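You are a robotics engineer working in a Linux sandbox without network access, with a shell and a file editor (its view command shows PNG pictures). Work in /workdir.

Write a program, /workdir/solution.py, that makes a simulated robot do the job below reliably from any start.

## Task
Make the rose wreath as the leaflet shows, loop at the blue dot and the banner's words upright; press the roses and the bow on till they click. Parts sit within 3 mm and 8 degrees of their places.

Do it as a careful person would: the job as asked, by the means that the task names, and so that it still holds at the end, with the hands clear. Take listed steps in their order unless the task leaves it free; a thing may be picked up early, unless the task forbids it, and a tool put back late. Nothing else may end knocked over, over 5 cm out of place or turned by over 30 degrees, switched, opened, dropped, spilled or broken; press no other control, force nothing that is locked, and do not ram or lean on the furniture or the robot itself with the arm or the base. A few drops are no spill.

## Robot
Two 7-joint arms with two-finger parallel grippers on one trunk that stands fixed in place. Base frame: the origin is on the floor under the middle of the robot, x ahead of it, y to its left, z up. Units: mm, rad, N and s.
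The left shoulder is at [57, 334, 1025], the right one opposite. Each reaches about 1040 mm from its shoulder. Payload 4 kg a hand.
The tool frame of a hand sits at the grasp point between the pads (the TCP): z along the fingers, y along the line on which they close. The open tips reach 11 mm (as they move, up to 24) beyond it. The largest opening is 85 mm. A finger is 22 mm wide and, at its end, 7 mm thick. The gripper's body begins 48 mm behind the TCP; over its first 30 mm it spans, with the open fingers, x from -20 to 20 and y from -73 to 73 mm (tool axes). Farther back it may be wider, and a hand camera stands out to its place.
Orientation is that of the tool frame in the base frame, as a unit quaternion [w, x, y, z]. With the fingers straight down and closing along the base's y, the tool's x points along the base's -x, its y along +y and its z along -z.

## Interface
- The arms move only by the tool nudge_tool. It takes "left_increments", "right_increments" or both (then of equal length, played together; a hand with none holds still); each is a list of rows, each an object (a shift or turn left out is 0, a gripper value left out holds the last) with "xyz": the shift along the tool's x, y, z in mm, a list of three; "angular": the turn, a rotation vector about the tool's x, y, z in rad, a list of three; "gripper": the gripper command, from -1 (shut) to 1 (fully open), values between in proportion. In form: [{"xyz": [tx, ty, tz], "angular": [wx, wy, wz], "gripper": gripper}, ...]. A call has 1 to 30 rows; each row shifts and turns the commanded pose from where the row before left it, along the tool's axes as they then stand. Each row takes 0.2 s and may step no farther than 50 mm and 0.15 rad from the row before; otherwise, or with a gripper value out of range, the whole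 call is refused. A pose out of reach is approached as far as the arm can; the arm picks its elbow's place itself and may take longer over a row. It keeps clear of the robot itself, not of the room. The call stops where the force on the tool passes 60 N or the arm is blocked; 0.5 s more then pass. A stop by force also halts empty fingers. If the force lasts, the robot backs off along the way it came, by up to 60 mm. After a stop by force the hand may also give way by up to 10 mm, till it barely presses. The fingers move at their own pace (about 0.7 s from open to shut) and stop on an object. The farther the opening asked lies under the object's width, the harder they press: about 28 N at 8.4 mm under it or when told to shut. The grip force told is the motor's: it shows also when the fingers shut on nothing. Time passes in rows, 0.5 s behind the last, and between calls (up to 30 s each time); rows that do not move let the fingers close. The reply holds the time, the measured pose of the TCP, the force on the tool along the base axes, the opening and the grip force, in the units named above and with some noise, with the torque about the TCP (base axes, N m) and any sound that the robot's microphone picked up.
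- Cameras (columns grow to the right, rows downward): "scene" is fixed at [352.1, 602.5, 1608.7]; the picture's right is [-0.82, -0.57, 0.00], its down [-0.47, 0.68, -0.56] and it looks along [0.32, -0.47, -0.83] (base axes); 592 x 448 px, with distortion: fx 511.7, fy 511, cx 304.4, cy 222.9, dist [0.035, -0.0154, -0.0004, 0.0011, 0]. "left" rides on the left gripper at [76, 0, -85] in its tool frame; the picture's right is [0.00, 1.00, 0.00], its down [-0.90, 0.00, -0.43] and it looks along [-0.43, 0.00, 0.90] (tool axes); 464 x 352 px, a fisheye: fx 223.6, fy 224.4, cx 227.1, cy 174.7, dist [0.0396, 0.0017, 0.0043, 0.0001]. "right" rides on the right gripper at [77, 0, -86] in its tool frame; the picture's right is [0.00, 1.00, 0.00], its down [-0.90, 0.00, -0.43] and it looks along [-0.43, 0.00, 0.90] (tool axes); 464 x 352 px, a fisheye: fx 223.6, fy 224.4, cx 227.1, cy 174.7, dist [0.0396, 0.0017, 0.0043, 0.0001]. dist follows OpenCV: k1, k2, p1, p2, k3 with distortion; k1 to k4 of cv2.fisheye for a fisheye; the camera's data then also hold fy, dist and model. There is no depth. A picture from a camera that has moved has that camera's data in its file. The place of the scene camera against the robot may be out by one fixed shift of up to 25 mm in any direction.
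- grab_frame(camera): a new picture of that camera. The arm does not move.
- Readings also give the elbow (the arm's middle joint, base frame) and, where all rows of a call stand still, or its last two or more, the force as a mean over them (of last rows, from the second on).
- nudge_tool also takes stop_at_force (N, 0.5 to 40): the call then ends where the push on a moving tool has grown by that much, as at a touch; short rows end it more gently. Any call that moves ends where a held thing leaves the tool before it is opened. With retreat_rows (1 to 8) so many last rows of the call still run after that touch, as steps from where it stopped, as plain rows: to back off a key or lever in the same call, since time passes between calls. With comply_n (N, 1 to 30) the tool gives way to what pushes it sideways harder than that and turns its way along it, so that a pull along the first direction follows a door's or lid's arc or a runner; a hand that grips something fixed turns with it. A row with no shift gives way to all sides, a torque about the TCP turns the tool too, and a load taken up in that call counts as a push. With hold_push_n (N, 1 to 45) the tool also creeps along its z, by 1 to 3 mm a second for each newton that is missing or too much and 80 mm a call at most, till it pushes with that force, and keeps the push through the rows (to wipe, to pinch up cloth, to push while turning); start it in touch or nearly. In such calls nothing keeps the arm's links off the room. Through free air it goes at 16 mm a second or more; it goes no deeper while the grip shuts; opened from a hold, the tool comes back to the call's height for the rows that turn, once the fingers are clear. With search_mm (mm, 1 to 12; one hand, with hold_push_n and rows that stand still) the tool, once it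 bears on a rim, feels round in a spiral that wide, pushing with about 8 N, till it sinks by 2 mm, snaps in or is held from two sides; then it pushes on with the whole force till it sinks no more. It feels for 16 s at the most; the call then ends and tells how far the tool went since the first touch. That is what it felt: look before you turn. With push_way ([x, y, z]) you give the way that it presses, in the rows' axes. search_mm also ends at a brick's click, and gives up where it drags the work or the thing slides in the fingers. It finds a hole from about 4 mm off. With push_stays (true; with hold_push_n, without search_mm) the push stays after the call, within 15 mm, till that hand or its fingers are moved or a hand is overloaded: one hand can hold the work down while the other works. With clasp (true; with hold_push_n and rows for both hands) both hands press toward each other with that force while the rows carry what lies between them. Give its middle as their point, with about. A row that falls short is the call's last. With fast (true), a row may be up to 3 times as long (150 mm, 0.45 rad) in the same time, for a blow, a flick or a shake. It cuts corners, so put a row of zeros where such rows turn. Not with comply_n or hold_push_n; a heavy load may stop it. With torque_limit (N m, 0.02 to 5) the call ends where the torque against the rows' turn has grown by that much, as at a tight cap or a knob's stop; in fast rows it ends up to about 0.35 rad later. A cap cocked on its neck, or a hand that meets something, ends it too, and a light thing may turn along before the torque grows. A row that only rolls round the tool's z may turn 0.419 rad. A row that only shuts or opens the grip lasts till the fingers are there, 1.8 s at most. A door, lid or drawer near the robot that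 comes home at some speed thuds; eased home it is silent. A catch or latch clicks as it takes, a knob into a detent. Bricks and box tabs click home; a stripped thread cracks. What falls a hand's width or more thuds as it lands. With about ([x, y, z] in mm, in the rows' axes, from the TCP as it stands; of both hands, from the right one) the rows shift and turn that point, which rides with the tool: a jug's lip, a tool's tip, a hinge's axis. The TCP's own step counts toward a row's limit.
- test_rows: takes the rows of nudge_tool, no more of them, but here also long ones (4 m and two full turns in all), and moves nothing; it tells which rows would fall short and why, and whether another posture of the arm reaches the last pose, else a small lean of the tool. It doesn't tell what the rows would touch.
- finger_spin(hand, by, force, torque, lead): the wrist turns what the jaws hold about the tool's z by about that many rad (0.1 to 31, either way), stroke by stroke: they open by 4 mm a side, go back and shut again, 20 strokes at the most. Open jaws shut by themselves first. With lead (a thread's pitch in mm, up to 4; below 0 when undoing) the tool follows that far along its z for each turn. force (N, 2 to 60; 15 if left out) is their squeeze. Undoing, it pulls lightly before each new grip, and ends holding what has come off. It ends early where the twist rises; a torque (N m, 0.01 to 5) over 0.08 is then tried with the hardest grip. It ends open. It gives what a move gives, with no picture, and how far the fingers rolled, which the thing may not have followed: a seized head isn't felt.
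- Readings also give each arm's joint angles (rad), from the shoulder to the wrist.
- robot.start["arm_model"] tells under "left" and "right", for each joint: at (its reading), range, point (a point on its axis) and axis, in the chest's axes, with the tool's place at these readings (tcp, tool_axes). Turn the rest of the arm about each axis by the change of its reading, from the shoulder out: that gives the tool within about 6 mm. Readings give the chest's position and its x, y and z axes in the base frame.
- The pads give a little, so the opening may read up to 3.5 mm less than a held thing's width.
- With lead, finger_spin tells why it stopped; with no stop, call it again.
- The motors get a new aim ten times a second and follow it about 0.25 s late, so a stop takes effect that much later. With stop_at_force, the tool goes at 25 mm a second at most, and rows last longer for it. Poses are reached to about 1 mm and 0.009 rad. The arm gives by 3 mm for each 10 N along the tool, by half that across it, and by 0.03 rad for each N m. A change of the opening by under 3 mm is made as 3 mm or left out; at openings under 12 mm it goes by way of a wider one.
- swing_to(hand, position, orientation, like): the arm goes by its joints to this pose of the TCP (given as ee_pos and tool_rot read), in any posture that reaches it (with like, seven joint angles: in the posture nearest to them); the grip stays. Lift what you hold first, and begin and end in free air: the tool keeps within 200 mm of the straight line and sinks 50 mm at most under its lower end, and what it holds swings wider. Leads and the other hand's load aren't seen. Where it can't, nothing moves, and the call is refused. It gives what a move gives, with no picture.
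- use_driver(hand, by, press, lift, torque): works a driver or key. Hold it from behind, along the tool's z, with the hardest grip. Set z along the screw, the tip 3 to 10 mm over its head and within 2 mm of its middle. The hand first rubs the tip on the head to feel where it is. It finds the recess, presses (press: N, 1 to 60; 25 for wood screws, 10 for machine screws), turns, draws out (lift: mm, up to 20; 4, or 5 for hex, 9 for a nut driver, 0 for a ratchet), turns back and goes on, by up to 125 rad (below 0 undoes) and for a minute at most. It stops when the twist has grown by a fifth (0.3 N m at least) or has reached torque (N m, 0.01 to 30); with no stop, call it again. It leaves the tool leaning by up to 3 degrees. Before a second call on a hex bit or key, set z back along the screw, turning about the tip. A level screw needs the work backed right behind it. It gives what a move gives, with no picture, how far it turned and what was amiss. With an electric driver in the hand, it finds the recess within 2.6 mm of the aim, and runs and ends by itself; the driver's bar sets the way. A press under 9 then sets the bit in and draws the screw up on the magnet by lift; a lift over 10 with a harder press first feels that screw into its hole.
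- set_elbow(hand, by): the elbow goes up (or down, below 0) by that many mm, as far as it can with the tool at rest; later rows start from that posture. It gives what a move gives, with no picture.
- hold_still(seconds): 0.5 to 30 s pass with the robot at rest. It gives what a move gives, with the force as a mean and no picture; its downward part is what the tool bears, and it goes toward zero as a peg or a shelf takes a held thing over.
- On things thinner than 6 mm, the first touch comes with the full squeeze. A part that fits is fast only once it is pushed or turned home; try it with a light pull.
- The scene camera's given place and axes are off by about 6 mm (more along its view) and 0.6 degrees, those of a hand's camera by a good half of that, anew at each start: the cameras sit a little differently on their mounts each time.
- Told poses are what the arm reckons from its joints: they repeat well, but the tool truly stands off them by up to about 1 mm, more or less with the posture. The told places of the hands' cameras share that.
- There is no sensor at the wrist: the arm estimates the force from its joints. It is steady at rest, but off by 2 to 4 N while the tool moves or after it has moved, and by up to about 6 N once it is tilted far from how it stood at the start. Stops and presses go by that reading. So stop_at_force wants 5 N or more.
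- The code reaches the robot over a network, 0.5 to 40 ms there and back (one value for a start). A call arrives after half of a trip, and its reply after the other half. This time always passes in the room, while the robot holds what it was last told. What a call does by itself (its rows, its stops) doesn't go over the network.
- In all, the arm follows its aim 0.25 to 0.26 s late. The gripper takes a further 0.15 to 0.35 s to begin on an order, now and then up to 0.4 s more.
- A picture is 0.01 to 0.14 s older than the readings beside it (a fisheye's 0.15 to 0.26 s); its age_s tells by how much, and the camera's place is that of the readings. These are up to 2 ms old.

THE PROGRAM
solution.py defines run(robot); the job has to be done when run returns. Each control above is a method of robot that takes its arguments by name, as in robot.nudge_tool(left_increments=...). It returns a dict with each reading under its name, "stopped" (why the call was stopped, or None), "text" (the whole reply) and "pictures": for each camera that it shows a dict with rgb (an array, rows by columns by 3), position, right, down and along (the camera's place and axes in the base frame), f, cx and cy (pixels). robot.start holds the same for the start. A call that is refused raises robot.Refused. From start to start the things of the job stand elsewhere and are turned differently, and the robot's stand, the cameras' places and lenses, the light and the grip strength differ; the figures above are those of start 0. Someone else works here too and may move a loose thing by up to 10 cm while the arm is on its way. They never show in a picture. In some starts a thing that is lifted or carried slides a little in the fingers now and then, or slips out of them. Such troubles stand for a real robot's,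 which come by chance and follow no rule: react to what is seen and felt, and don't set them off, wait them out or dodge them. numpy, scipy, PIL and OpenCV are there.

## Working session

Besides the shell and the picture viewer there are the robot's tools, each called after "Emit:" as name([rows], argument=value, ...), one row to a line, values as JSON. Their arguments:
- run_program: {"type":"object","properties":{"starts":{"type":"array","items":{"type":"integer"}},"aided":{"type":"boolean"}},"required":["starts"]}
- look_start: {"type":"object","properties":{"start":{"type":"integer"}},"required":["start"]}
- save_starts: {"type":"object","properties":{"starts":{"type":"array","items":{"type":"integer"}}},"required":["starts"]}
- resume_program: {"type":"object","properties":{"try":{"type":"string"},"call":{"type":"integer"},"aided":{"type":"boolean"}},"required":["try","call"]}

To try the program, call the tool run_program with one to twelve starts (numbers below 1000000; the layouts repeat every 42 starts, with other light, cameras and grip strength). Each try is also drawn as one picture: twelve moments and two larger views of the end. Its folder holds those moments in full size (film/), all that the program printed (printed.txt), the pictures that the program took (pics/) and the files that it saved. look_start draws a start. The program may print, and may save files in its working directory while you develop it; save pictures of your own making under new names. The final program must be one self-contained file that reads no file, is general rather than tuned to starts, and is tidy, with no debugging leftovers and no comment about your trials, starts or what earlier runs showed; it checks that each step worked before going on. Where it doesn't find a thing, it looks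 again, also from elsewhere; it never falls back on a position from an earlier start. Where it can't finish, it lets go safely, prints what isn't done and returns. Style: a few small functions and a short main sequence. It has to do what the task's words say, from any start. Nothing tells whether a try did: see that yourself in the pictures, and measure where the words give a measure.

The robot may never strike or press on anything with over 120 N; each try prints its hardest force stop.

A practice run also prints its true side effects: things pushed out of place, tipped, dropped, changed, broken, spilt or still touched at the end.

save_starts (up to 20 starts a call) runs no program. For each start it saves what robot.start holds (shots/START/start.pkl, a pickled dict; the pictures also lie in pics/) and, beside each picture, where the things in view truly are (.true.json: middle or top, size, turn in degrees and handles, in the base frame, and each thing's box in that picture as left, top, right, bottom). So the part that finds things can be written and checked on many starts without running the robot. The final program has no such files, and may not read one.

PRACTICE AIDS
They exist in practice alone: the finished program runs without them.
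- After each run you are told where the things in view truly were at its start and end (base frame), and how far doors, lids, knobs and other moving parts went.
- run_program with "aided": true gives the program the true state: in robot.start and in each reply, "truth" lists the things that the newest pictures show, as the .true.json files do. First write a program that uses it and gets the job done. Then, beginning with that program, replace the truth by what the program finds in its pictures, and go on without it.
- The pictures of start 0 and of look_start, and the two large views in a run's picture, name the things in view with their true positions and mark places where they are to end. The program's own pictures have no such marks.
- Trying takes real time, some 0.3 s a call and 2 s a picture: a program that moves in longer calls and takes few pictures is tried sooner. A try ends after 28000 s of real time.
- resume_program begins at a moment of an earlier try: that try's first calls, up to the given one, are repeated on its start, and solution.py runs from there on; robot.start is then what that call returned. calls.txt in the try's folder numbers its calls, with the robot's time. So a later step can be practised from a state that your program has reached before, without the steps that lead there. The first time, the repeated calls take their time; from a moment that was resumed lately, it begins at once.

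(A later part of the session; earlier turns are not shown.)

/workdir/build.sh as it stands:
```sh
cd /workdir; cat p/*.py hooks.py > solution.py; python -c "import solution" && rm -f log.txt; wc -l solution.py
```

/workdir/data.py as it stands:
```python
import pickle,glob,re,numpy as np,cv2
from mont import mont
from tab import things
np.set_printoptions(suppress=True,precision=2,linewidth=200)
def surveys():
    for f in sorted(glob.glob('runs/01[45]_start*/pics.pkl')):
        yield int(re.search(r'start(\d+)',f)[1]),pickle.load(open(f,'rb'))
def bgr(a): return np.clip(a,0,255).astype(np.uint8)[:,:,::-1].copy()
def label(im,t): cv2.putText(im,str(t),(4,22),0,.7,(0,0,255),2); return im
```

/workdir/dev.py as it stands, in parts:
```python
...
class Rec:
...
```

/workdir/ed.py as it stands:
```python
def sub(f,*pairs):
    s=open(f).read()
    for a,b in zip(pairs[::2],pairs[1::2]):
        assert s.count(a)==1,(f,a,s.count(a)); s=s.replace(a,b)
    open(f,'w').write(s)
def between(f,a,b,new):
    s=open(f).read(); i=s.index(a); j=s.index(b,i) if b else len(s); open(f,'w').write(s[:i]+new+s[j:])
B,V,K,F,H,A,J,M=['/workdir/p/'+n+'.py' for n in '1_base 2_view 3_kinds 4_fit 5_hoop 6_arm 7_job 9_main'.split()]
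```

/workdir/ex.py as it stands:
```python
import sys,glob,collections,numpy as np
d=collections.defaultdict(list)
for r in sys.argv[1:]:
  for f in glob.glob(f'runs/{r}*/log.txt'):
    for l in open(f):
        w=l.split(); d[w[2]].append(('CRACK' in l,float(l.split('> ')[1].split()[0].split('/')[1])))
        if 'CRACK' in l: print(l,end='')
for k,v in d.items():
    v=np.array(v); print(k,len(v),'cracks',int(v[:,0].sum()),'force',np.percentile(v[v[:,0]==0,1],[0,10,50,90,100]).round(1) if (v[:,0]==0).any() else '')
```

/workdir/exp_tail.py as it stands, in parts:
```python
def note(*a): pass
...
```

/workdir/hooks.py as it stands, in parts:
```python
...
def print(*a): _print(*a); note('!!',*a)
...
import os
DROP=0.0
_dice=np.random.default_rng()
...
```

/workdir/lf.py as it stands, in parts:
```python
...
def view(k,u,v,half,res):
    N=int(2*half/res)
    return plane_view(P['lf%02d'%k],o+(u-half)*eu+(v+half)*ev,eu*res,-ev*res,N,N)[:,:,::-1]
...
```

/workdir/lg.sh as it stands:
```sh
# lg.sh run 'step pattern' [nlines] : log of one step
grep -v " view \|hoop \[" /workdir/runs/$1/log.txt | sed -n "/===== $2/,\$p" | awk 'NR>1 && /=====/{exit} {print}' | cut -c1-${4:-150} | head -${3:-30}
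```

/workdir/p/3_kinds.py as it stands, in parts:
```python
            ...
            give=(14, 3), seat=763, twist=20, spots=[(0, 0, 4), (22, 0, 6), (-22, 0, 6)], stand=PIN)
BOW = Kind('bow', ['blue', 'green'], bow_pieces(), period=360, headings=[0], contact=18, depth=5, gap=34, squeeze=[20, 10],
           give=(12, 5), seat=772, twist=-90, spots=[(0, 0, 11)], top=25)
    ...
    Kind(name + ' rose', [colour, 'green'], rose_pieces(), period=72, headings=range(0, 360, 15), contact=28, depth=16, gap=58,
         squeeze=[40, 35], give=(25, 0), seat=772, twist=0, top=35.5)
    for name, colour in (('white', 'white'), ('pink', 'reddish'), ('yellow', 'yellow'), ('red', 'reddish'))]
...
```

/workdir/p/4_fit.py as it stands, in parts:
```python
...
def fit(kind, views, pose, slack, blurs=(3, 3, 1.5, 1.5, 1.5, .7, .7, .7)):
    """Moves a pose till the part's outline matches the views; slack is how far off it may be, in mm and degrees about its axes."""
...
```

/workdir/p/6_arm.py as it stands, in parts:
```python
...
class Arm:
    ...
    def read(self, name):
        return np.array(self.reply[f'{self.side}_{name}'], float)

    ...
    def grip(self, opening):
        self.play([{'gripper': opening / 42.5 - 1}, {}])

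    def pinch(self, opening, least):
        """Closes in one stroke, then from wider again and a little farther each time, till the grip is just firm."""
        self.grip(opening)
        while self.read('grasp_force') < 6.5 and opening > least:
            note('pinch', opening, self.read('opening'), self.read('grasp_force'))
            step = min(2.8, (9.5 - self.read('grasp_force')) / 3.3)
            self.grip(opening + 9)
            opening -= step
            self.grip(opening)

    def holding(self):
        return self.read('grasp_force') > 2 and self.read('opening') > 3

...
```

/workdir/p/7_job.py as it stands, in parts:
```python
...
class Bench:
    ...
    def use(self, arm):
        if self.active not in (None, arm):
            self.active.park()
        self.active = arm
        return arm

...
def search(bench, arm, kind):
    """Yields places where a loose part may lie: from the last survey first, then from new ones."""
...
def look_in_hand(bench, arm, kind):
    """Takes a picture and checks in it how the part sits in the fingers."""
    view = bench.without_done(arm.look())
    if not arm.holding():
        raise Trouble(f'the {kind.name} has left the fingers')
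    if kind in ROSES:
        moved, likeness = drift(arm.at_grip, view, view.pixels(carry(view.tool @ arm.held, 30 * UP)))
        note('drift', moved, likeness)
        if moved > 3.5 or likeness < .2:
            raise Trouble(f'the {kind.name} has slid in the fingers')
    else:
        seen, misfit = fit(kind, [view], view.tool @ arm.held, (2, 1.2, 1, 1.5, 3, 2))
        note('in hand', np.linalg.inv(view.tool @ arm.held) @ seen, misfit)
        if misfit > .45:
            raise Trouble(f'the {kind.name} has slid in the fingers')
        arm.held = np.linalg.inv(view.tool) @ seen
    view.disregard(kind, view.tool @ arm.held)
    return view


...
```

Emit:
resume_program(try="035_start57", call=312)

```text
start 57: the program ran to its end; ended at 626 s after 123 calls; force stops 0; side effects: wreath rose broken; wreath rose broken; wreath rose broken; wreath rose broken; wreath rose broken; wreath rose broken; picture: runs/042_start57/film.png
truly, at the start (base frame, mm): wreath hoop middle [732.0, -32.0, 765.0], turned -89.0 degrees; greeting banner middle [785.0, 255.0, 769.0], turned -90.0 degrees; hanging loop middle [691.0, 166.0, 769.0], turned 180.0 degrees; leaf pair middle [575.0, 347.0, 768.0], turned -90.0 degrees; leaf pair middle [575.0, 255.0, 768.0], turned -90.0 degrees; leaf pair middle [575.0, 163.0, 768.0], turned -90.0 degrees; leaf pair middle [633.0, 347.0, 768.0], turned -90.0 degrees; leaf pair middle [633.0, 255.0, 768.0], turned -90.0 degrees; leaf pair middle [633.0, 163.0, 768.0], turned -90.0 degrees; leaf pair middle [691.0, 347.0, 768.0], turned -90.0 degrees; leaf pair middle [691.0, 255.0, 768.0], turned -90.0 degrees; wreath rose middle [751.0, -353.0, 774.0], turned 178.0 degrees; wreath rose middle [559.0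, -283.0, 774.0], turned 129.0 degrees; wreath rose middle [850.0, -372.0, 774.0], turned -123.0 degrees; wreath rose middle [589.0, -483.0, 768.0], turned -114.0 degrees; wreath rose middle [698.0, -430.0, 774.0], turned -94.0 degrees
truly, at the end (base frame, mm): wreath hoop middle [619.0, -29.0, 765.0], turned -89.0 degrees; greeting banner middle [636.0, -29.0, 761.0], turned -89.0 degrees; hanging loop middle [731.0, -28.0, 765.0], turned -89.0 degrees; leaf pair middle [531.0, 2.0, 767.0], turned -179.0 degrees; leaf pair middle [692.0, -88.0, 767.0], turned -19.0 degrees; leaf pair middle [572.0, 51.0, 767.0], turned -39.0 degrees; leaf pair middle [635.0, 62.0, 767.0], turned -79.0 degrees; leaf pair middle [690.0, 31.0, 767.0], turned -120.0 degrees; leaf pair middle [532.0, -62.0, 767.0], turned -139.0 degrees; leaf pair middle [574.0, -111.0, 767.0], turned -99.0 degrees; wreath rose middle [750.0, -352.0, 774.0], turned -179.0 degrees; wreath rose middle [560.0, -280.0, 774.0], turned 128.0 degrees; wreath rose middle [849.0, -371.0, 774.0], turned -123.0 degrees; wreath rose middle [591.0, -480.0, 768.0], turned -116.0 degrees; wreath rose middle [697.0, -428.0, 774.0], turned -94.0 degrees; wreath rose middle [782.0, -259.0, 774.0], turned 81.0 degrees
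```

```bash
cd /workdir; python ex.py 042; cat runs/042*/log.txt | awk '{printf "%s:%s ",$1,$7}' | fold -w 200
```

```text
0 1 deep h44 y0.2 t0.6  40.0:40.5/0.1(1.9)CRACK > 40.5/0.1 CRACK
1 9 deep h36 y0.3 t0.9  40.0:43.7/0.0(2.3)CRACK > 43.7/0.0 CRACK
2 14 deep h55 y0.9 t0.6  40.0:38.4/0.1(1.9)CRACK > 38.4/0.1 CRACK
3 1 deep h7 y0.2 t0.3  40.0:43.2/0.1(1.9)CRACK > 43.2/0.1 CRACK
4 0 deep h26 y0.7 t9.3  40.0:43.2/0.7(1.9)CRACK > 43.2/0.7 CRACK
5 0 deep h2 y-0.7 t9.5  40.0:40.5/0.1(2.1)CRACK > 40.5/0.1 CRACK
deep 31 cracks 6 force [ 2.2  3.5  6.1  9.7 10.9]
0:40.0:42.3/9.6(1.3) 0:40.0:40.5/0.1(1.9)CRACK 1:40.0:42.8/9.2(1.3) 1:40.0:42.3/8.8(1.7) 1:40.0:41.6/2.2(2.3) 1:40.0:41.6/4.2(1.3) 1:40.0:41.6/4.2(1.3) 1:40.0:41.6/4.6(1.3) 1:40.0:41.6/4.7(1.4) 1:40.0
:42.8/7.7(1.3) 1:40.0:42.8/9.7(1.5) 1:40.0:43.7/0.0(2.3)CRACK 2:40.0:42.1/3.0(2.5) 2:40.0:42.3/8.6(1.3) 2:40.0:42.3/6.9(1.5) 2:40.0:42.8/10.9(1.8) 2:40.0:42.3/10.3(1.4) 2:40.0:41.6/5.0(1.3) 2:40.0:42.
8/7.1(1.3) 2:40.0:42.3/9.6(2.0) 2:40.0:41.2/2.8(2.3) 2:40.0:42.1/6.1(1.5) 2:40.0:42.1/5.8(1.5) 2:40.0:42.1/5.5(1.3) 2:40.0:42.1/4.7(1.3) 2:40.0:42.3/5.7(1.3) 2:40.0:38.4/0.1(1.9)CRACK 3:40.0:42.3/7.9(
1.3) 3:40.0:43.2/0.1(1.9)CRACK 4:40.0:43.2/0.7(1.9)CRACK 5:40.0:40.5/0.1(2.1)CRACK 
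```

```bash
cd /workdir; python - <<'E'
import glob,re,numpy as np
import matplotlib; matplotlib.use('Agg'); import matplotlib.pyplot as plt
rows=[]
for f in sorted(glob.glob('runs/0[23]*/log.txt')):
    t=open(f).read()
    if '=====' not in t: continue
    lf=[float(m) for blk in t.split('===== ')[1:] if blk.startswith('leaf') for m in re.findall(r'gripped \S+ (\S+)',blk)]
    print(f.split('/')[1],np.median(lf) if lf else None,t.count('crack'),end=' | ')
    last=None
    for l in t.split('\n'):
        m=re.search(r'plan \w+ rose <\S+ \S+ \S+\|(\S+) (\S+) (\S+)> \S+ True \S+ \[(\S+) (\S+) (\S+)\]',l)
        if m: last=[float(x) for x in m.groups()]
        elif ' plan ' in l or 'crack' in l: last=None
        elif 'gripped' in l and last:
            o,F=map(float,l.split()[2:4]); 
            if o>40: rows.append((last[3]-last[0],o+.1*F))
            last=None
a=np.array(rows); print(len(a))
for N in (4,5,6,8,10,12,14,16,20):
    c=np.exp(1j*np.radians(a[:,0])*N); z=((a[:,1]-a[:,1].mean())*c).mean()*2; print(N,abs(z).round(2),np.degrees(np.angle(z)).round()/N)
for h in range(0,72,3):
    s=abs((a[:,0]-h+36)%72-36)<1.5
    print(h,np.round(np.sort(a[s,1]),1))
E
```

```text
Traceback (most recent call last):
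  File "<stdin>", line 2, in <module>
ModuleNotFoundError: No module named 'matplotlib'
```

```bash
cd /workdir; cat > t30.py <<'E'
import glob,re,numpy as np
rows=[]
for f in sorted(glob.glob('runs/0[23]*/log.txt')):
    t=open(f).read()
    if '=====' not in t: continue
    lf=[float(m) for blk in t.split('===== ')[1:] if blk.startswith('leaf') for m in re.findall(r'gripped \S+ (\S+)',blk)]
    if lf: print(f.split('/')[1][:3]+f.split('start')[1][:-8].rjust(4),np.median(lf).round(),t.count('crack'),end=' | ')
    last=None
    for l in t.split('\n'):
        m=re.search(r'plan \w+ rose <\S+ \S+ \S+\|(\S+) (\S+) (\S+)> \S+ True \S+ \[(\S+) (\S+) (\S+)\]',l)
        if m: last=[float(x) for x in m.groups()]
        elif ' plan ' in l or 'crack' in l: last=None
        elif 'gripped' in l and last:
            o,F=map(float,l.split()[2:4]); 
            if o>40: rows.append((last[3]-last[0],o+.1*F))
            last=None
a=np.array(rows); print(len(a))
for N in (4,5,6,8,10,12,14,16,20):
    c=np.exp(1j*np.radians(a[:,0])*N); z=((a[:,1]-a[:,1].mean())*c).mean()*2; print(N,abs(z).round(2),np.degrees(np.angle(z)).round()/N)
for h in range(0,72,3):
    s=abs((a[:,0]-h+36)%72-36)<1.5
    print(h,np.round(np.sort(a[s,1]),1))
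E
python t30.py
```

```text
020   0 28.0 0 | 020  32 35.0 0 | 022   0 28.0 0 | 022  17 26.0 0 | 022   2 35.0 0 | 022  32 35.0 0 | 022  36 44.0 0 | 022   4 39.0 0 | 023   0 28.0 0 | 023  17 26.0 0 | 023   2 35.0 0 | 023  36 44.0 0 | 023   4 39.0 0 | 023   5 29.0 0 | 024 118 37.0 0 | 024  84 28.0 0 | 024  89 42.0 0 | 024  90 45.0 0 | 024  96 38.0 0 | 026 113 27.0 0 | 026  84 28.0 0 | 026  89 42.0 0 | 026  90 45.0 0 | 029 155 29.0 0 | 029  57 45.0 1 | 029  66 28.0 0 | 029  67 23.0 0 | 029  69 39.0 0 | 029  72 35.0 0 | 030 111 44.0 1 | 030 155 29.0 0 | 030  57 45.0 2 | 030  69 39.0 0 | 035   1 41.0 0 | 035 111 44.0 1 | 035  57 45.0 3 | 035   6 30.0 0 | 035   7 27.0 0 | 035   8 27.0 0 | 243
4 0.15 -14.75
5 0.16 -23.4
6 0.15 26.333333333333332
8 0.16 7.625
10 0.14 -6.9
12 0.15 -15.0
14 0.14 4.928571428571429
16 0.16 -3.8125
20 0.15 2.95
0 []
3 []
6 [43.2 43.4 43.8 43.9]
9 [42.2 42.2 42.3 42.5 42.8 42.9 43.5 43.5 43.6 43.6 43.7 43.8]
12 [42.  42.  42.  42.1 42.1 42.2 42.3 42.3 42.4 42.4 42.5 42.5 42.6 42.6
 42.6 42.7 42.8 42.8 42.8 42.8 42.9 42.9 42.9 42.9 43.  43.1 43.1 43.1
 43.2 43.2 43.2 43.3 43.4 43.5 43.5 43.5 43.6 43.6 43.7 43.8 43.8 43.8
 43.8]
15 []
18 [42.8 43.3]
21 [42.2 42.4 43.4 43.8 43.8 43.9]
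24 [42.3 42.8 43.2 43.5 43.9 43.9]
27 [42.2 42.2 42.2 42.4 42.5 42.8 42.8 43.1 43.5 43.5 43.5 43.5 43.5 43.5
 43.6 43.6 43.6 43.6 43.7 43.7 43.7 43.7 43.8 43.8 43.9 43.9 44.  44.2]
30 [42.1 43.2 43.5]
33 []
36 [43.1 43.1 43.5 43.6]
39 [42.  42.5 42.5 42.6 42.7 42.7 43.1 43.2 43.3 43.4 43.4 43.5 43.5 43.6
 43.6 43.6 43.6 43.8 43.9 43.9 43.9 44. ]
42 [42.2 42.3 43.  43.2 43.2 43.6 43.8 43.9 43.9 43.9 44.1]
45 [42.8]
48 [42.5 42.8 43.7]
51 [42.7 43.3 43.7 43.7 43.9]
54 [42.2 42.3 42.4 42.5 42.6 42.7 42.7 42.8 42.9 42.9 43.  43.2 43.4 43.6
 43.7 43.7 43.7 43.7 43.7 43.7 43.8 43.8 43.9 43.9 43.9 44.  44.  44.1
 44.1]
57 [42.2 43.1 43.9 44.  44.1]
60 []
63 [43.1 43.6 43.7 43.7 43.8]
66 [42.5 42.6 42.9 42.9 43.  43.3 43.6 43.8]
69 [42.4 42.4 42.5 42.5 42.5 42.5 42.5 42.5 42.5 42.6 42.7 42.9 43.  43.
 43.  43.  43.  43.1 43.1 43.2 43.3 43.3 43.4 43.4 43.4 43.4 43.5 43.5
 43.6 43.6 43.6 43.6 43.6 43.7 43.7 43.8 43.8 43.8 43.8 43.9 43.9 44.
 44.  44.  44.1 44.1]
```

```bash
cd /workdir; grep -B6 -A1 crack runs/008_start32/printed.txt runs/009_start32/printed.txt | cut -c17-170 | head -50; grep -B3 -A2 crack runs/029_start57/log.txt | cut -c1-150; grep -h "gripped" runs/035*/log.txt | head -0; for r in runs/035*; do sed -n '/===== banner/,/===== loop/p' $r/log.txt | grep gripped; done
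```

```text
/printed.txt-rose z788 4.9 [518.7, -267.6, 787.8] [0.8, 0.2, -0.3] open 58.4 0.1 []
/printed.txt:closed 7.4 [518.8, -267.4, 789.2] [0.4, 0.0, 2.2] open 33.6 29.6 ['heard: crack']
/printed.txt-   truth [519.0, -268.0, 774.0] -170.0 1 [756.0, 792.0]

/printed.txt-search 32.3 [439.0, -26.8, 801.5] [4.2, -0.8, 5.3] open 32.8 28.9 ['the right tool went since the first touch: [-0.1, -0.7, -1.8]']
/printed.txt-   truth [440.0, -28.0, 788.0] -167.0 3 [769.0, 807.0]
/printed.txt-   truth [527.0, 7.0, 765.0] -88.0 0 [750.0, 781.0]
/printed.txt-right go [439.  -26.8 860. ] err [-2.9  1.  -3.9] [-0.46  0.69 -0.  ] t 35.5
/printed.txt-   truth [441.0, -28.0, 788.0] -168.0 1 [770.0, 806.0]
/printed.txt-rose z794 41.5 [442.8, -190.6, 792.8] [1.5, 1.0, -0.4] open 58.4 0.0 []
/printed.txt:closed 43.8 [443.3, -190.4, 793.8] [1.4, 0.8, 2.6] open 33.6 30.0 ['heard: crack']
/printed.txt-   truth [443.0, -191.0, 774.0] 104.0 1 [755.0, 792.0]

/printed.txt-touch 49.8 [480.3, -72.2, 818.3] [0.1, 0.1, 1.4] open 33.3 28.7 ["stopped in row 1 (right hand): the force on the tool changed by as much as 
/printed.txt-search 57.1 [476.2, -61.7, 800.7] [-0.5, -0.2, 1.8] open 32.8 28.3 ['the right tool went since the first touch: [-4.1, 10.3, -17.3]', 'stoppe
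/printed.txt-   truth [477.0, -64.0, 783.0] 104.0 10 [761.0, 805.0]
/printed.txt-   truth [527.0, 7.0, 765.0] -88.0 0 [750.0, 781.0]
/printed.txt-   truth [441.0, -29.0, 788.0] -173.0 0 [771.0, 806.0]
/printed.txt-rose z783 64.3 [551.0, -369.4, 781.8] [0.4, 0.7, 0.4] open 58.4 0.1 []
/printed.txt:closed 67.1 [551.3, -369.6, 782.8] [-0.3, 0.6, 2.9] open 35.2 29.3 ['heard: crack']
/printed.txt-   truth [551.0, -370.0, 774.0] -90.0 0 [756.0, 792.0]

/printed.txt-touch 74.1 [542.9, -82.2, 807.3] [0.6, 0.2, 1.6] open 35.2 28.9 ["stopped in row 1 (right hand): the force on the tool changed by as much as 
/printed.txt-search 89.8 [544.3, -83.3, 796.3] [-0.4, -0.2, 2.1] open 36.0 32.2 ['the right tool went since the first touch: [1.3, -1.0, -10.9]', 'stopped
/printed.txt-   truth [550.0, -84.0, 790.0] -89.0 36 [763.0, 818.0]
/printed.txt-   truth [535.0, 6.0, 765.0] -84.0 0 [750.0, 781.0]
/printed.txt-   truth [552.0, -84.0, 792.0] -91.0 29 [766.0, 819.0]
/printed.txt-rose z798 98.6 [465.0, -395.9, 797.7] [0.9, 0.7, 0.7] open 58.4 0.1 []
/printed.txt:closed 100.9 [464.8, -396.0, 798.6] [0.4, 0.6, 3.6] open 36.8 30.6 ['heard: crack']
/printed.txt-   truth [464.0, -396.0, 774.0] -61.0 0 [756.0, 792.0]

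/printed.txt-w=43.0 10.5 [518.7, -267.8, 790.1] [1.1, 0.6, -0.8] open 43.2 0.0 []
/printed.txt-   truth [519.0, -268.0, 774.0] -170.0 0 [756.0, 791.0]
/printed.txt-w=40.0 13.8 [518.4, -267.6, 790.2] [0.8, 0.2, 0.2] open 42.4 6.0 []
/printed.txt-   truth [519.0, -268.0, 776.0] -170.0 0 [758.0, 794.0]
/printed.txt-w=37.0 17.5 [518.2, -267.6, 790.4] [0.1, 0.1, -0.3] open 41.6 16.2 []
/printed.txt-   truth [519.0, -269.0, 775.0] -170.0 0 [757.0, 793.0]
/printed.txt:w=34.0 21.4 [518.9, -267.9, 790.7] [0.2, 0.5, 2.1] open 38.4 15.8 ['heard: crack']
/printed.txt-   truth [520.0, -269.0, 774.0] -170.0 0 [756.0, 792.0]

/printed.txt-w=42.0 32.4 [442.5, -190.8, 789.9] [1.2, -0.5, 0.2] open 41.9 0.2 []
/printed.txt-   truth [443.0, -191.0, 776.0] 105.0 0 [758.0, 794.0]
/printed.txt-w=39.0 35.9 [442.3, -191.0, 789.8] [0.9, -0.3, 0.3] open 41.6 8.7 []
/printed.txt-   truth [444.0, -191.0, 776.0] 105.0 0 [758.0, 794.0]
/printed.txt-w=36.0 39.4 [443.2, -190.6, 790.1] [0.5, 0.0, -0.4] open 40.8 17.5 []
/printed.txt-   truth [444.0, -191.0, 776.0] 105.0 0 [758.0, 794.0]
/printed.txt:w=33.0 43.3 [442.6, -190.5, 790.6] [0.2, 0.7, 2.7] open 37.6 16.7 ['heard: crack']
/printed.txt-   truth [443.0, -191.0, 774.0] 105.0 0 [756.0, 791.0]

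/printed.txt-w=44.0 51.5 [551.3, -369.8, 790.5] [0.8, 0.3, -0.3] open 44.5 0.1 []
c542 plan bow <762.5 -455.0 759.2|-0.5 0.2 -0.1> 0.05 False 6.70 [-182.3 -5.8 -39.8]
c544    view 137 right [729.2 -450.1 812.1] [-182.2 -6.0 -39.6]
c544 plan bow <763.3 -456.8 756.0|-0.7 -0.0 -0.0> 0.07 False 6.06 [-182.5 -5.9 -39.8]
c547    event stopped in row 2 (right hand): the held thing left the tool; the commanded pose is now the measured one crack 
c548 gripped 19.10 16.00
c549 set down <627.3 -278.2 756.3|-14.3 2.3 1.2> [-196.4 -14.0 -35.5]
c54 gripped 28.10 18.50
c65 gripped 27.90 16.70
c66 gripped 28.10 16.70
c96 gripped 28.10 16.80
c68 gripped 27.90 17.30
c67 gripped 28.20 18.00
```

```bash
cd /workdir; python - <<'E'
from ed import *
between(A,'    def pinch(self, opening, least):','    def holding(self):','''    def pinch(self, opening, least):
        """Feels for a brittle part, each time from wider and a little farther, and grips it firmly only from a light touch."""
        self.grip(opening)
        while self.read('grasp_force') < 4 and opening > least:
            note('pinch', opening, self.read('opening'), self.read('grasp_force'))
            touching = self.read('grasp_force') > .45
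            if not touching:
                self.grip(opening + 4)
            opening -= 3.05 if touching else .6
            self.grip(opening)

''')
sub(K,'squeeze=[40, 35]','squeeze=[42.8, 36]')
sub(K,'squeeze=[20, 10]','squeeze=[20, 12]')
E
sh lg.sh 035_start57 bow 60 | grep -E 'plan|in hand|peg|probe|seated|check'; sh lg.sh 035_start8 bow 60 | grep -E 'plan|in hand|peg|probe|seated|check' | tail -12;  sh lg.sh 035_start7 bow 60 | grep -E 'plan|in hand|peg|probe|seated|check' | tail -12
```

```text
c557 plan bow <762.0 -455.6 758.0|-0.3 -0.4 0.4> 0.04 False 10.94 [-181.6 -10.2 -14.8]
c559 plan bow <762.2 -456.7 756.0|-1.0 0.0 -0.0> 0.06 False 10.06 [-182.4 -10.4 -14.7]
c584 plan bow <634.2 -287.7 757.6|-76.3 0.3 0.4> 0.05 True 1.51 [-76.3 1.2 -4.9]
c586 plan bow <634.1 -288.1 756.1|-76.3 -0.0 -0.0> 0.06 True 1.21 [-76.3 1.2 -4.9]
c596 in hand <0.6 0.2 0.0|-1.7 -2.2 2.6> 0.11
c596 peg [0.5 0.0 0.0] 0.56 [0.0 0.4 9.4]
c601 probe 0 [0.0 0.0 0.0] 2.40 [-1.3 0.1 2.9] 13.40
c605 probe 1 [-0.1 1.5 0.1] 2.82 [0.1 0.1 2.5] 12.80
c610 probe 2 [1.3 0.8 0.1] 3.30 [-1.0 0.6 2.9] 12.50
c614 probe 3 [1.3 -0.7 0.0] 3.06 [-1.6 0.5 2.6] 12.90
c619 probe 4 [0.1 -1.5 -0.1] 2.50 [-0.8 0.5 2.5] 12.50
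c624 probe 5 [-1.3 -0.8 -0.1] 2.80 [-0.7 -0.1 3.0] 12.50
c629 probe 6 [-1.3 0.7 -0.0] 3.10 [-0.8 0.1 2.7] 12.90
c632 probe 7 [-0.1 2.9 0.1] 3.27 [-0.8 0.2 3.2] 12.90
c637 probe 8 [1.3 2.6 0.2] 3.20 [-1.0 -0.9 2.8] 13.20
c640 probe 9 [2.4 1.6 0.2] 3.14 [-1.5 -0.3 2.1] 12.30
c644 probe 10 [2.9 0.1 0.1] 3.23 [-2.0 -0.1 2.8] 12.30
c647 probe 11 [2.6 -1.3 0.1] 2.85 [-2.5 0.7 1.8] 12.80
c650 probe 12 [1.6 -2.4 -0.0] 2.87 [-2.0 0.9 2.3] 12.60
c653 probe 13 [0.1 -2.9 -0.1] -0.45 [-1.9 -0.1 -1.3] 12.30
c654 seated 0.35 [-1.2 0.4 0.6]
c655 in hand <0.8 0.5 0.3|-0.5 -1.4 1.8> 0.11
c655 on peg <0.4 -1.7 1.9|-0.3 -1.3 1.7>
c658 check <-0.5 0.6 1.5|0.4 -0.4 -0.1> 0.06
c701 in hand <-2.0 0.0 0.2|-0.4 2.8 0.4> 0.04
c701 peg [0.8 0.2 0.0] 0.55 [0.2 0.6 9.4]
c705 probe 0 [0.0 0.0 0.0] 3.79 [-2.2 -1.1 6.6] 11.90
c708 probe 1 [0.0 1.5 -0.0] 3.42 [-2.5 0.2 5.7] 11.60
c713 probe 2 [1.3 0.7 0.0] 3.40 [-1.2 -0.2 5.0] 11.80
c718 probe 3 [1.3 -0.8 0.1] 3.04 [-1.8 -0.9 5.4] 12.20
c723 probe 4 [-0.0 -1.5 0.0] 3.00 [-1.2 0.1 5.8] 11.60
c726 probe 5 [-1.3 -0.7 -0.0] -0.81 [-1.1 -0.3 1.3] 11.80
c727 seated 0.09 [-0.9 -1.2 1.4]
c728 in hand <-0.0 -0.4 0.6|0.2 -0.4 -0.4> 0.07
c728 on peg <1.5 -0.7 2.1|0.0 -0.6 -0.2>
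c731 check <1.0 -0.2 1.5|0.1 -0.4 -0.2> 0.06
c548 plan bow <709.9 -303.9 756.0|87.1 0.0 0.0> 0.06 True 8.43 [-273.4 -9.7 5.5]
c560 in hand <-2.9 0.2 -0.1|-1.2 0.8 1.0> 0.05
c560 peg [0.8 0.0 0.0] 0.51 [-0.3 0.5 9.5]
c565 probe 0 [0.0 0.0 0.0] 1.80 [-2.7 -0.6 3.8] 7.70
c568 probe 1 [0.2 1.5 0.1] 3.09 [-2.7 -1.3 4.1] 7.80
c573 probe 2 [1.4 0.6 0.3] 2.50 [-1.1 0.9 3.4] 7.90
c578 probe 3 [1.2 -0.9 0.1] 2.35 [-0.8 -0.3 2.4] 7.40
c583 probe 4 [-0.2 -1.5 -0.1] -0.90 [-0.6 0.1 -0.8] 7.50
c584 seated -0.20 [0.1 0.1 1.2]
c585 in hand <0.2 0.3 0.4|-0.3 -0.6 0.4> 0.07
c585 on peg <0.9 -0.9 1.9|-0.4 -0.5 0.7>
c588 check <0.3 -0.3 1.5|-0.1 -0.1 -0.1> 0.04
```

```bash
cd /workdir; cat > t31.py <<'E'
import glob,re,numpy as np,collections,sys
d=collections.defaultdict(list)
for f in sorted(glob.glob('runs/0*/log.txt')):
    if int(f[5:8])<int(sys.argv[1]): continue
    t=open(f).read()
    for blk in t.split('===== ')[1:]:
        k=blk.split()[0]; k='rose' if k in('white','pink','yellow','red') else k
        p=re.findall(r'probe (\d+) \[(.*?)\]',blk); ih=re.findall(r'in hand <(.*?)\|(.*?)>',blk); op=re.findall(r'on peg <(.*?)\|(.*?)>',blk); ck=re.findall(r'check <(.*?)\|(.*?)>',blk)
        if p:
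            d[k].append([int(p[-1][0])]+list(map(float,p[-1][1].split()))[:2])
            if k in sys.argv[2:]: print(f[5:-8],p[-1],ih[:1],op[-1:],ck[-1:])
for k,v in d.items():
    v=np.array(v); m=v[:,0]>0; print(k,len(v),'first',(~m).mean().round(2),'mean hop',v[m,1:].mean(0).round(2),'far',(v[:,0]>6).sum())
E
python t31.py 26 bow
```

```text
026_start113 ('0', '0.0 0.0 0.0') [('0.7 -0.1 0.7', '-0.3 -1.3 0.4')] [('0.4 -0.8 2.5', '-0.3 -1.4 0.1')] [('-0.4 -0.6 1.5', '1.2 -0.5 -0.2')]
026_start84 ('14', '-1.4 -2.5 -0.3') [('-2.8 0.2 -0.2', '-1.6 7.9 0.9')] [('0.7 -3.3 2.7', '-0.6 1.2 0.8')] [('-1.7 -1.0 1.5', '1.5 -0.2 -0.0')]
029_start57 ('4', '0.1 -1.5 0.1') [('0.5 0.3 -0.3', '-1.1 2.0 1.9')] [('2.0 -1.2 1.7', '-0.4 -0.5 1.3')] [('0.1 0.5 1.5', '-0.2 -0.4 0.1')]
029_start66 ('0', '0.0 0.0 0.0') [('-5.8 -0.1 1.7', '-1.5 10.8 -1.8')] [('-2.3 -0.1 2.7', '0.5 4.3 -0.4')] [('-2.9 -1.2 1.5', '1.5 0.3 -0.1')]
029_start67 ('15', '-1.6 2.4 0.1') [('-1.5 0.8 -0.1', '0.2 3.0 3.2')] [('-1.7 -1.7 2.7', '-0.1 1.3 1.9')] [('-0.7 0.4 1.5', '-0.5 0.6 -0.2')]
029_start72 ('0', '0.0 0.0 0.0') [('2.9 0.8 -0.2', '-0.5 -4.1 3.1')] [('-0.1 -0.2 3.0', '-0.0 -0.9 -0.6')] [('0.5 0.2 1.5', '-1.4 -0.6 -0.2')]
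030_start111 ('0', '0.0 0.0 0.0') [('1.0 0.5 -0.2', '0.4 -2.8 1.3')] [('1.4 -0.1 1.6', '0.2 -2.0 0.9')] [('1.0 -0.3 1.5', '0.4 -0.5 0.3')]
030_start155 ('0', '0.0 0.0 0.0') [('0.2 -0.3 0.7', '0.1 -0.9 -0.1')] [('1.3 -0.1 2.3', '0.0 -1.1 -0.1')] [('0.9 0.0 1.5', '0.1 -0.5 -0.2')]
030_start57 ('14', '-1.3 -2.6 -0.2') [('-0.6 0.4 -0.1', '-1.8 1.0 2.8')] [('1.7 -2.3 2.7', '-0.4 -0.1 1.8')] [('-0.1 -0.1 1.5', '-0.1 -0.3 -0.1')]
030_start69 ('5', '-1.3 -0.8 -0.0') [('0.4 -0.0 0.3', '-0.9 -1.0 1.9')] [('1.5 -1.6 2.3', '-0.4 -0.6 0.9')] [('0.5 0.2 1.5', '1.3 -0.5 -0.2')]
035_start1 ('0', '0.0 0.0 0.0') [('3.3 -0.1 0.6', '1.1 -0.0 0.0')] [('0.3 -0.3 2.2', '-0.6 -0.5 0.2')] [('-0.3 -0.2 1.5', '1.2 -0.1 -0.1')]
035_start111 ('4', '0.0 -1.5 0.0') [('-0.9 0.3 0.3', '-0.3 -2.3 1.4')] [('1.1 -1.7 2.2', '-0.2 -1.0 0.6')] [('0.3 -0.2 1.5', '0.7 -0.5 -0.2')]
035_start57 ('13', '0.1 -2.9 -0.1') [('0.6 0.2 0.0', '-1.7 -2.2 2.6')] [('0.4 -1.7 1.9', '-0.3 -1.3 1.7')] [('-0.5 0.6 1.5', '0.4 -0.4 -0.1')]
035_start6 ('4', '0.0 -1.5 -0.1') [('-3.7 0.7 -0.0', '-0.4 0.9 0.8')] [('0.4 -0.8 2.1', '-0.8 -0.3 0.4')] [('0.0 -0.4 1.5', '-3.8 -0.2 -0.1')]
035_start7 ('4', '-0.2 -1.5 -0.1') [('-2.9 0.2 -0.1', '-1.2 0.8 1.0')] [('0.9 -0.9 1.9', '-0.4 -0.5 0.7')] [('0.3 -0.3 1.5', '-0.1 -0.1 -0.1')]
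035_start8 ('5', '-1.3 -0.7 -0.0') [('-2.0 0.0 0.2', '-0.4 2.8 0.4')] [('1.5 -0.7 2.1', '0.0 -0.6 -0.2')] [('1.0 -0.2 1.5', '0.1 -0.4 -0.2')]
banner 20 first 0.85 mean hop [0.  1.5] far 0
loop 20 first 0.9 mean hop [ 1.4  -0.05] far 0
leaf 158 first 0.88 mean hop [-0.14  0.05] far 0
rose 137 first 0.92 mean hop [0.65 0.06] far 0
bow 16 first 0.38 mean hop [-0.69 -1.31] far 4
```

```bash
cd /workdir; cat dev.py | head -50; cat > t32.py <<'E'
from dev import *
import glob,re
for f in sorted(glob.glob('runs/0*/rec.pkl')):
    if int(f[5:8])<24: continue
    t=open(f[:-7]+'log.txt').read()
    if '===== bow' not in t: continue
    blk=t.split('===== bow')[1]; p=re.findall(r'c(\d+) probe (\d+) \[(.*?)\]',blk)
    if not p: continue
    R=Rec(f[5:-8]); first=[int(c) for c,n,_ in p if n=='0'][-1]
    fs=[x for x in R.fits if x[0]=='look_in_hand' and x[1]=='bow' and x[6]<first]
    who,_,vs,pose,slack,r,call=fs[-1]; v=R.v(vs[0]); Ti=np.linalg.inv(v.tool)
    hop=np.array(p[-1][2].split(),float); o0=(Ti@r[0])[:3,3]
    out='%-14s want %s'%(f[5:-8],(-hop[:2]).round(1))
    for sl in ((2,1.2,1,5,4,3),(3,2,1,10,8,3),(3,.5,1,10,8,3)):
        s,m=fit(BOW,[v],pose,sl); e=Rotation.from_matrix((np.linalg.inv(pose)@s)[:3,:3]).as_euler('ZYX',degrees=True)
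        out+=' | %s r%.1f m%.3f'%(((Ti@s)[:3,3]-o0)[:2].round(1),e[2],m)
    print(out,'%.3f'%r[1])
E
python t32.py
```

```text
import glob
for f in sorted(glob.glob('/workdir/p/[1-8]_*.py')): exec(compile(open(f).read()+'\n',f,'exec'))
from data import *
def hoop_gain(V,H):
    pts=np.r_[H[:2],760]+np.array([80,105.])[:,None,None]*unit(np.arange(0,360,6.))
    c=np.concatenate([v.sample(v.raw,pts)[v.sample(v.open,pts)>.9] for v in V]); l=np.median(np.log((c+1)/(c[:,1:2]+1)),0)
    return np.exp([.17,0,-.41]-l)
def show(p,pose,s=3):
    v=p.view; h,w=p.seen.shape[:2]; im=cv2.resize(bgr(v.rgb[p.low[1]:p.low[1]+h,p.low[0]:p.low[0]+w]*(.6+.4*p.weight[...,:1])),None,fx=s,fy=s,interpolation=cv2.INTER_CUBIC)
    d=p.drawn(pose); m=np.zeros((h,w,3),np.float32); m[...,:min(3,d.shape[2])]=p.seen[...,:3]*255
    m=cv2.resize(m.astype(np.uint8),None,fx=s,fy=s,interpolation=cv2.INTER_CUBIC)
    for c in range(d.shape[2]):
        cs,_=cv2.findContours(np.uint8(cv2.resize(d[...,c],None,fx=s,fy=s,interpolation=cv2.INTER_CUBIC)>.5),cv2.RETR_LIST,cv2.CHAIN_APPROX_NONE)
        cv2.drawContours(im,cs,-1,(255,0,255),1); cv2.drawContours(m,cs,-1,(0,0,255),1)
    return im,m
def tile(ims,out,cols,size=200):
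    A=[]
    for i in ims:
        f=size/max(i.shape[:2]); A.append(cv2.resize(i,None,fx=f,fy=f,interpolation=cv2.INTER_AREA))
    mont(A,out,cols,1)
def survey_views(s,P,n,pre):
    x=pickle.load(open('cal.pkl','rb'))[s,n][0]; g=hoop_gain([View(P[f'{n}h{i}'],85).mount(x[:6]) for i in range(10)],x[6:8])
    return [View(P[k],85).correct(x[:6],g) for k in P if k.startswith(pre)],np.r_[x[6:8],760]
KINDS={k.name:k for k in [BANNER,LOOP,LEAF,BOW]+ROSES}
class Rec:
    def __init__(s,run):
        s.dir=sorted(glob.glob(f'/workdir/runs/{run}*'))[-1] if '_' not in run else '/workdir/runs/'+run
        d=pickle.load(open(s.dir+'/rec.pkl','rb')); s.__dict__.update(d); s.c={}
    def v(s,i):
        if i not in s.c:
            d=s.views[i]; s.c[i]=View(dict(d['pic'],rgb=cv2.imdecode(d['pic']['rgb'],1)),d['opening']).correct(d['error'],d['gains']); s.c[i].n=i
        return s.c[i]
def pf(a): return '<%.1f %.1f %.1f|%.0f %.1f %.1f>'%(*a[:3,3],*Rotation.from_matrix(a[:3,:3]).as_euler('ZYX',degrees=True))
def note(*a): print(*a,end=' ')
024_start118   want [1.3 0.7] | [0.1 1. ] r4.7 m0.043 | [-0.1  0.9] r5.1 m0.042 | [0.4 1.7] r5.2 m0.047 0.053
024_start89    want [ 1.3 -0.6] | [-1.  -0.4] r3.6 m0.061 | [-1.9 -0.4] r4.3 m0.052 | [-1.7 -0.7] r4.1 m0.052 0.086
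024_start96    want [1.2 0.9] | [0.2 0.1] r0.8 m0.040 | [0.8 0.3] r1.1 m0.036 | [0.9 0.5] r1.0 m0.037 0.030
026_start113   want [-0. -0.] | [0.1 0.4] r1.3 m0.155 | [-0.1  0.1] r1.2 m0.156 | [-0.2  0.4] r1.1 m0.156 0.046
026_start84    want [1.4 2.5] | [0.6 0.7] r3.3 m0.049 | [1.4 0.9] r3.7 m0.041 | [1.6 1. ] r3.8 m0.040 0.063
029_start57    want [-0.1  1.5] | [0.2 2. ] r7.5 m0.173 | [0.3 2.8] r9.4 m0.173 | [0.3 2.6] r9.1 m0.163 0.072
029_start66    want [-0. -0.] | [-0.7  0.5] r-3.9 m0.073 | [-3.5  0.9] r-4.7 m0.048 | [-3.7  1.2] r-4.6 m0.046 0.098
029_start67    want [ 1.6 -2.4] | [-0. -2.] r10.2 m0.259 | [-0.5 -2.6] r12.7 m0.251 | [-0.4 -2.9] r12.4 m0.249 0.105
029_start72    want [-0. -0.] | [ 0.1 -0.4] r-2.7 m0.107 | [ 0.1 -0.4] r-2.9 m0.109 | [ 0.1 -0.4] r-2.7 m0.107 0.048
030_start111   want [-0. -0.] | [-0.   1.3] r4.7 m0.074 | [-0.3  1.7] r5.6 m0.072 | [-0.5  1.4] r5.4 m0.072 0.051
030_start155   want [-0. -0.] | [0.2 0. ] r-0.2 m0.106 | [ 0. -0.] r-0.1 m0.107 | [0.2 0.1] r-0.2 m0.105 0.051
030_start57    want [1.3 2.6] | [0.1 2.1] r10.0 m0.057 | [0.4 2.2] r11.0 m0.055 | [0.4 2.8] r11.2 m0.057 0.100
030_start69    want [1.3 0.8] | [0.  1.1] r5.6 m0.128 | [-0.   1.3] r6.6 m0.126 | [0.1 1.8] r6.5 m0.127 0.069
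035_start1     want [-0. -0.] | [0.2 0.4] r0.6 m0.041 | [-0.3  0.4] r0.8 m0.040 | [-0.3  0.3] r0.8 m0.040 0.044
035_start111   want [-0.   1.5] | [-0.2  0.8] r3.8 m0.113 | [-0.3  0.9] r4.4 m0.111 | [-0.4  0.9] r4.2 m0.111 0.065
035_start57    want [-0.1  2.9] | [-0.1  2.3] r10.3 m0.139 | [-0.1  2.6] r11.7 m0.133 | [-0.1  3.2] r11.6 m0.132 0.115
035_start6     want [-0.   1.5] | [-0.1  0.3] r2.3 m0.056 | [0.  0.4] r2.1 m0.055 | [0.  0.3] r2.4 m0.057 0.044
035_start7     want [0.2 1.5] | [0.3 0.8] r3.5 m0.044 | [0.5 0.7] r3.6 m0.043 | [0.4 0.9] r3.6 m0.044 0.046
035_start8     want [1.3 0.7] | [0.2 0. ] r0.5 m0.058 | [0.7 0.4] r1.4 m0.053 | [0.6 0.5] r1.5 m0.054 0.039
```

```bash
cd /workdir; python - <<'E'
from ed import *
sub(J,'''        seen, misfit = fit(kind, [view], view.tool @ arm.held, (2, 1.2, 1, 1.5, 3, 2))
''','''        seen, misfit = fit(kind, [view], view.tool @ arm.held, (3, .8, 1, 8, 6, 3) if kind is BOW else (2, 1.2, 1, 1.5, 3, 2))
''')
E
sed -i 's/^DROP=0.0/DROP=0.15/' hooks.py; sh build.sh
```

```text
1371 solution.py
```

Emit:
run_program(starts=[9,10,11,12])

```text
start 9: the program ran to its end; ended at 983 s after 707 calls; force stops 0; side effects: none; picture: runs/043_start9/film.png
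truly, at the start (base frame, mm): wreath hoop middle [622.0, -87.0, 765.0], turned -91.0 degrees; greeting banner middle [685.0, 205.0, 769.0], turned -90.0 degrees; hanging loop middle [591.0, 116.0, 769.0], turned 180.0 degrees; leaf pair middle [475.0, 297.0, 768.0], turned -90.0 degrees; leaf pair middle [475.0, 205.0, 768.0], turned -90.0 degrees; leaf pair middle [475.0, 113.0, 768.0], turned -90.0 degrees; leaf pair middle [533.0, 297.0, 768.0], turned -90.0 degrees; leaf pair middle [533.0, 205.0, 768.0], turned -90.0 degrees; leaf pair middle [533.0, 113.0, 768.0], turned -90.0 degrees; leaf pair middle [591.0, 297.0, 768.0], turned -90.0 degrees; leaf pair middle [591.0, 205.0, 768.0], turned -90.0 degrees; wreath rose middle [554.0, -372.0, 774.0], turned -29.0 degrees; wreath rose middle [502.0, -286.0, 774.0], turned -93.0 degrees; wreath rose middle [756.0, -454.0, 765.0], turned 45.0 degrees; wreath rose middle [493.0, -465.0, 774.0], turned -93.0 degrees; wreath rose middle [587.0, -483.0, 774.0], turned -96.0 degrees
truly, at the end (base frame, mm): wreath hoop middle [596.0, -85.0, 765.0], turned -90.0 degrees; greeting banner middle [611.0, -85.0, 761.0], turned -90.0 degrees; hanging loop middle [707.0, -86.0, 765.0], turned -90.0 degrees; leaf pair middle [611.0, -176.0, 767.0], turned -58.0 degrees; leaf pair middle [667.0, -145.0, 767.0], turned -20.0 degrees; leaf pair middle [549.0, -165.0, 767.0], turned -100.0 degrees; leaf pair middle [550.0, -4.0, 767.0], turned -40.0 degrees; leaf pair middle [508.0, -53.0, 767.0], turned -178.0 degrees; leaf pair middle [508.0, -117.0, 767.0], turned -140.0 degrees; leaf pair middle [612.0, 6.0, 767.0], turned -80.0 degrees; leaf pair middle [667.0, -26.0, 767.0], turned -120.0 degrees; wreath rose middle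 [667.0, -26.0, 789.0], turned 1.0 degrees; wreath rose middle [612.0, 6.0, 789.0], turned -83.0 degrees; wreath rose middle [667.0, -145.0, 789.0], turned 15.0 degrees; wreath rose middle [508.0, -53.0, 789.0], turned 5.0 degrees; wreath rose middle [508.0, -117.0, 789.0], turned -48.0 degrees
Peg 8: the left arm was stopped: TEST DROP.
Peg 8: the left arm was stopped: TEST DROP.

start 10: the program ran to its end; ended at 1428 s after 980 calls; force stops 0; side effects: none; picture: runs/043_start10/film.png
truly, at the start (base frame, mm): wreath hoop middle [677.0, 21.0, 765.0], turned -89.0 degrees; greeting banner middle [777.0, 302.0, 769.0], turned -90.0 degrees; hanging loop middle [684.0, 212.0, 769.0], turned -180.0 degrees; leaf pair middle [567.0, 392.0, 768.0], turned -90.0 degrees; leaf pair middle [567.0, 300.0, 768.0], turned -90.0 degrees; leaf pair middle [568.0, 208.0, 768.0], turned -90.0 degrees; leaf pair middle [625.0, 393.0, 768.0], turned -90.0 degrees; leaf pair middle [625.0, 301.0, 768.0], turned -90.0 degrees; leaf pair middle [626.0, 209.0, 768.0], turned -90.0 degrees; leaf pair middle [683.0, 393.0, 768.0], turned -90.0 degrees; leaf pair middle [683.0, 301.0, 768.0], turned -90.0 degrees; wreath rose middle [673.0, -271.0, 774.0], turned -113.0 degrees; wreath rose middle [562.0, -238.0, 774.0], turned -3.0 degrees; wreath rose middle [767.0, -312.0, 774.0], turned -6.0 degrees; wreath rose middle [630.0, -452.0, 765.0], turned -50.0 degrees; wreath rose middle [696.0, -400.0, 774.0], turned 31.0 degrees
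truly, at the end (base frame, mm): wreath hoop middle [620.0, 25.0, 765.0], turned -89.0 degrees; greeting banner middle [637.0, 26.0, 761.0], turned -89.0 degrees; hanging loop middle [732.0, 28.0, 765.0], turned -88.0 degrees; leaf pair middle [573.0, 319.0, 771.0], turned -78.0 degrees; leaf pair middle [568.0, 300.0, 770.0], turned -86.0 degrees; leaf pair middle [576.0, -57.0, 767.0], turned -98.0 degrees; leaf pair middle [572.0, 104.0, 767.0], turned -38.0 degrees; leaf pair middle [634.0, 117.0, 767.0], turned 101.0 degrees; leaf pair middle [534.0, -9.0, 767.0], turned -138.0 degrees; leaf pair middle [690.0, 86.0, 767.0], turned -119.0 degrees; leaf pair middle [532.0, 55.0, 767.0], turned -178.0 degrees; wreath rose middle [673.0, -271.0, 774.0], turned -113.0 degrees; wreath rose middle [562.0, -238.0, 774.0], turned -3.0 degrees; wreath rose middle [767.0, -312.0, 774.0], turned -6.0 degrees; wreath rose middle [630.0, -452.0, 765.0], turned -50.0 degrees; wreath rose middle [696.0, -400.0, 774.0], turned 31.0 degrees
Peg 7: the left arm was stopped: TEST DROP.
Peg 7: the leaf pair is not in the fingers.
Peg 7: the leaf pair is not in the fingers.
Peg 7: no loose leaf pair is to be seen.
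Peg 7: the leaf pair is not in the fingers.
Peg 7: the leaf pair is not in the fingers.
Peg 7: the leaf pair is not in the fingers.
Peg 7: the leaf pair is not in the fingers.
Stopped: the leaf pair for peg 7 could not be put on

start 11: the program ran to its end; ended at 1078 s after 772 calls; force stops 0; side effects: none; picture: runs/043_start11/film.png
truly, at the start (base frame, mm): wreath hoop middle [587.0, 11.0, 765.0], turned -95.0 degrees; greeting banner middle [646.0, 297.0, 769.0], turned -91.0 degrees; hanging loop middle [550.0, 210.0, 769.0], turned 179.0 degrees; leaf pair middle [438.0, 393.0, 768.0], turned -91.0 degrees; leaf pair middle [436.0, 301.0, 768.0], turned -91.0 degrees; leaf pair middle [434.0, 209.0, 768.0], turned -91.0 degrees; leaf pair middle [496.0, 392.0, 768.0], turned -91.0 degrees; leaf pair middle [494.0, 300.0, 768.0], turned -91.0 degrees; leaf pair middle [492.0, 208.0, 768.0], turned -91.0 degrees; leaf pair middle [554.0, 391.0, 768.0], turned -91.0 degrees; leaf pair middle [552.0, 299.0, 768.0], turned -91.0 degrees; wreath rose middle [547.0, -365.0, 774.0], turned 9.0 degrees; wreath rose middle [400.0, -197.0, 774.0], turned -63.0 degrees; wreath rose middle [639.0, -300.0, 774.0], turned -92.0 degrees; wreath rose middle [400.0, -431.0, 774.0], turned 90.0 degrees; wreath rose middle [529.0, -453.0, 765.0], turned -116.0 degrees
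truly, at the end (base frame, mm): wreath hoop middle [588.0, 14.0, 765.0], turned -95.0 degrees; greeting banner middle [605.0, 13.0, 761.0], turned -95.0 degrees; hanging loop middle [699.0, 5.0, 765.0], turned -95.0 degrees; leaf pair middle [499.0, -10.0, 767.0], turned -145.0 degrees; leaf pair middle [597.0, -78.0, 767.0], turned -64.0 degrees; leaf pair middle [535.0, -62.0, 767.0], turned -105.0 degrees; leaf pair middle [655.0, -51.0, 767.0], turned -25.0 degrees; leaf pair middle [504.0, 54.0, 767.0], turned -5.0 degrees; leaf pair middle [549.0, 98.0, 767.0], turned -46.0 degrees; leaf pair middle [664.0, 68.0, 767.0], turned -125.0 degrees; wreath rose middle [664.0, 68.0, 789.0], turned -51.0 degrees; wreath rose middle [612.0, 104.0, 789.0], turned -136.0 degrees; wreath rose middle [549.0, 98.0, 789.0], turned -37.0 degrees; wreath rose middle [596.0, -78.0, 789.0], turned 79.0 degrees; wreath rose middle [498.0, -10.0, 789.0], turned 77.0 degrees; wreath rose middle [535.0, -62.0, 789.0], turned 3.0 degrees
Peg 0: the left arm was stopped: TEST DROP.
Peg 1: the left arm was stopped: TEST DROP.
Peg 5: the left arm was stopped: TEST DROP.
Peg 4: the right arm was stopped: TEST DROP.

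start 12: the program ran to its end; ended at 1064 s after 741 calls; force stops 0; side effects: none; picture: runs/043_start12/film.png
truly, at the start (base frame, mm): wreath hoop middle [637.0, -35.0, 765.0], turned -87.0 degrees; greeting banner middle [735.0, 255.0, 769.0], turned -90.0 degrees; hanging loop middle [641.0, 166.0, 769.0], turned 180.0 degrees; leaf pair middle [525.0, 347.0, 768.0], turned -90.0 degrees; leaf pair middle [525.0, 255.0, 768.0], turned -90.0 degrees; leaf pair middle [525.0, 163.0, 768.0], turned -90.0 degrees; leaf pair middle [583.0, 347.0, 768.0], turned -90.0 degrees; leaf pair middle [583.0, 255.0, 768.0], turned -90.0 degrees; leaf pair middle [583.0, 163.0, 768.0], turned -90.0 degrees; leaf pair middle [641.0, 347.0, 768.0], turned -90.0 degrees; leaf pair middle [641.0, 255.0, 768.0], turned -90.0 degrees; wreath rose middle [602.0, -321.0, 774.0], turned -6.0 degrees; wreath rose middle [536.0, -193.0, 765.0], turned 28.0 degrees; wreath rose middle [687.0, -331.0, 774.0], turned -106.0 degrees; wreath rose middle [513.0, -471.0, 774.0], turned 0.0 degrees; wreath rose middle [615.0, -506.0, 765.0], turned -166.0 degrees
truly, at the end (base frame, mm): wreath hoop middle [622.0, -37.0, 765.0], turned -89.0 degrees; greeting banner middle [637.0, -37.0, 761.0], turned -89.0 degrees; hanging loop middle [733.0, -35.0, 765.0], turned -89.0 degrees; leaf pair middle [535.0, -71.0, 767.0], turned -139.0 degrees; leaf pair middle [534.0, -7.0, 767.0], turned -178.0 degrees; leaf pair middle [574.0, 43.0, 767.0], turned -38.0 degrees; leaf pair middle [577.0, -119.0, 767.0], turned -99.0 degrees; leaf pair middle [695.0, -95.0, 767.0], turned -18.0 degrees; leaf pair middle [640.0, -128.0, 767.0], turned -58.0 degrees;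 leaf pair middle [636.0, 54.0, 767.0], turned -77.0 degrees; leaf pair middle [692.0, 24.0, 767.0], turned -119.0 degrees; wreath rose middle [692.0, 24.0, 789.0], turned -67.0 degrees; wreath rose middle [535.0, -71.0, 789.0], turned 54.0 degrees; wreath rose middle [694.0, -95.0, 789.0], turned -88.0 degrees; wreath rose middle [640.0, -128.0, 789.0], turned 80.0 degrees; wreath rose middle [636.0, 55.0, 789.0], turned 28.0 degrees
Peg 0: the left arm was stopped: stopped in row 8 (left hand): the held thing left the tool; the commanded pose is now the measured one.
Peg 7: the left arm was stopped: TEST DROP.
Peg 3: the right arm was stopped: TEST DROP.
```

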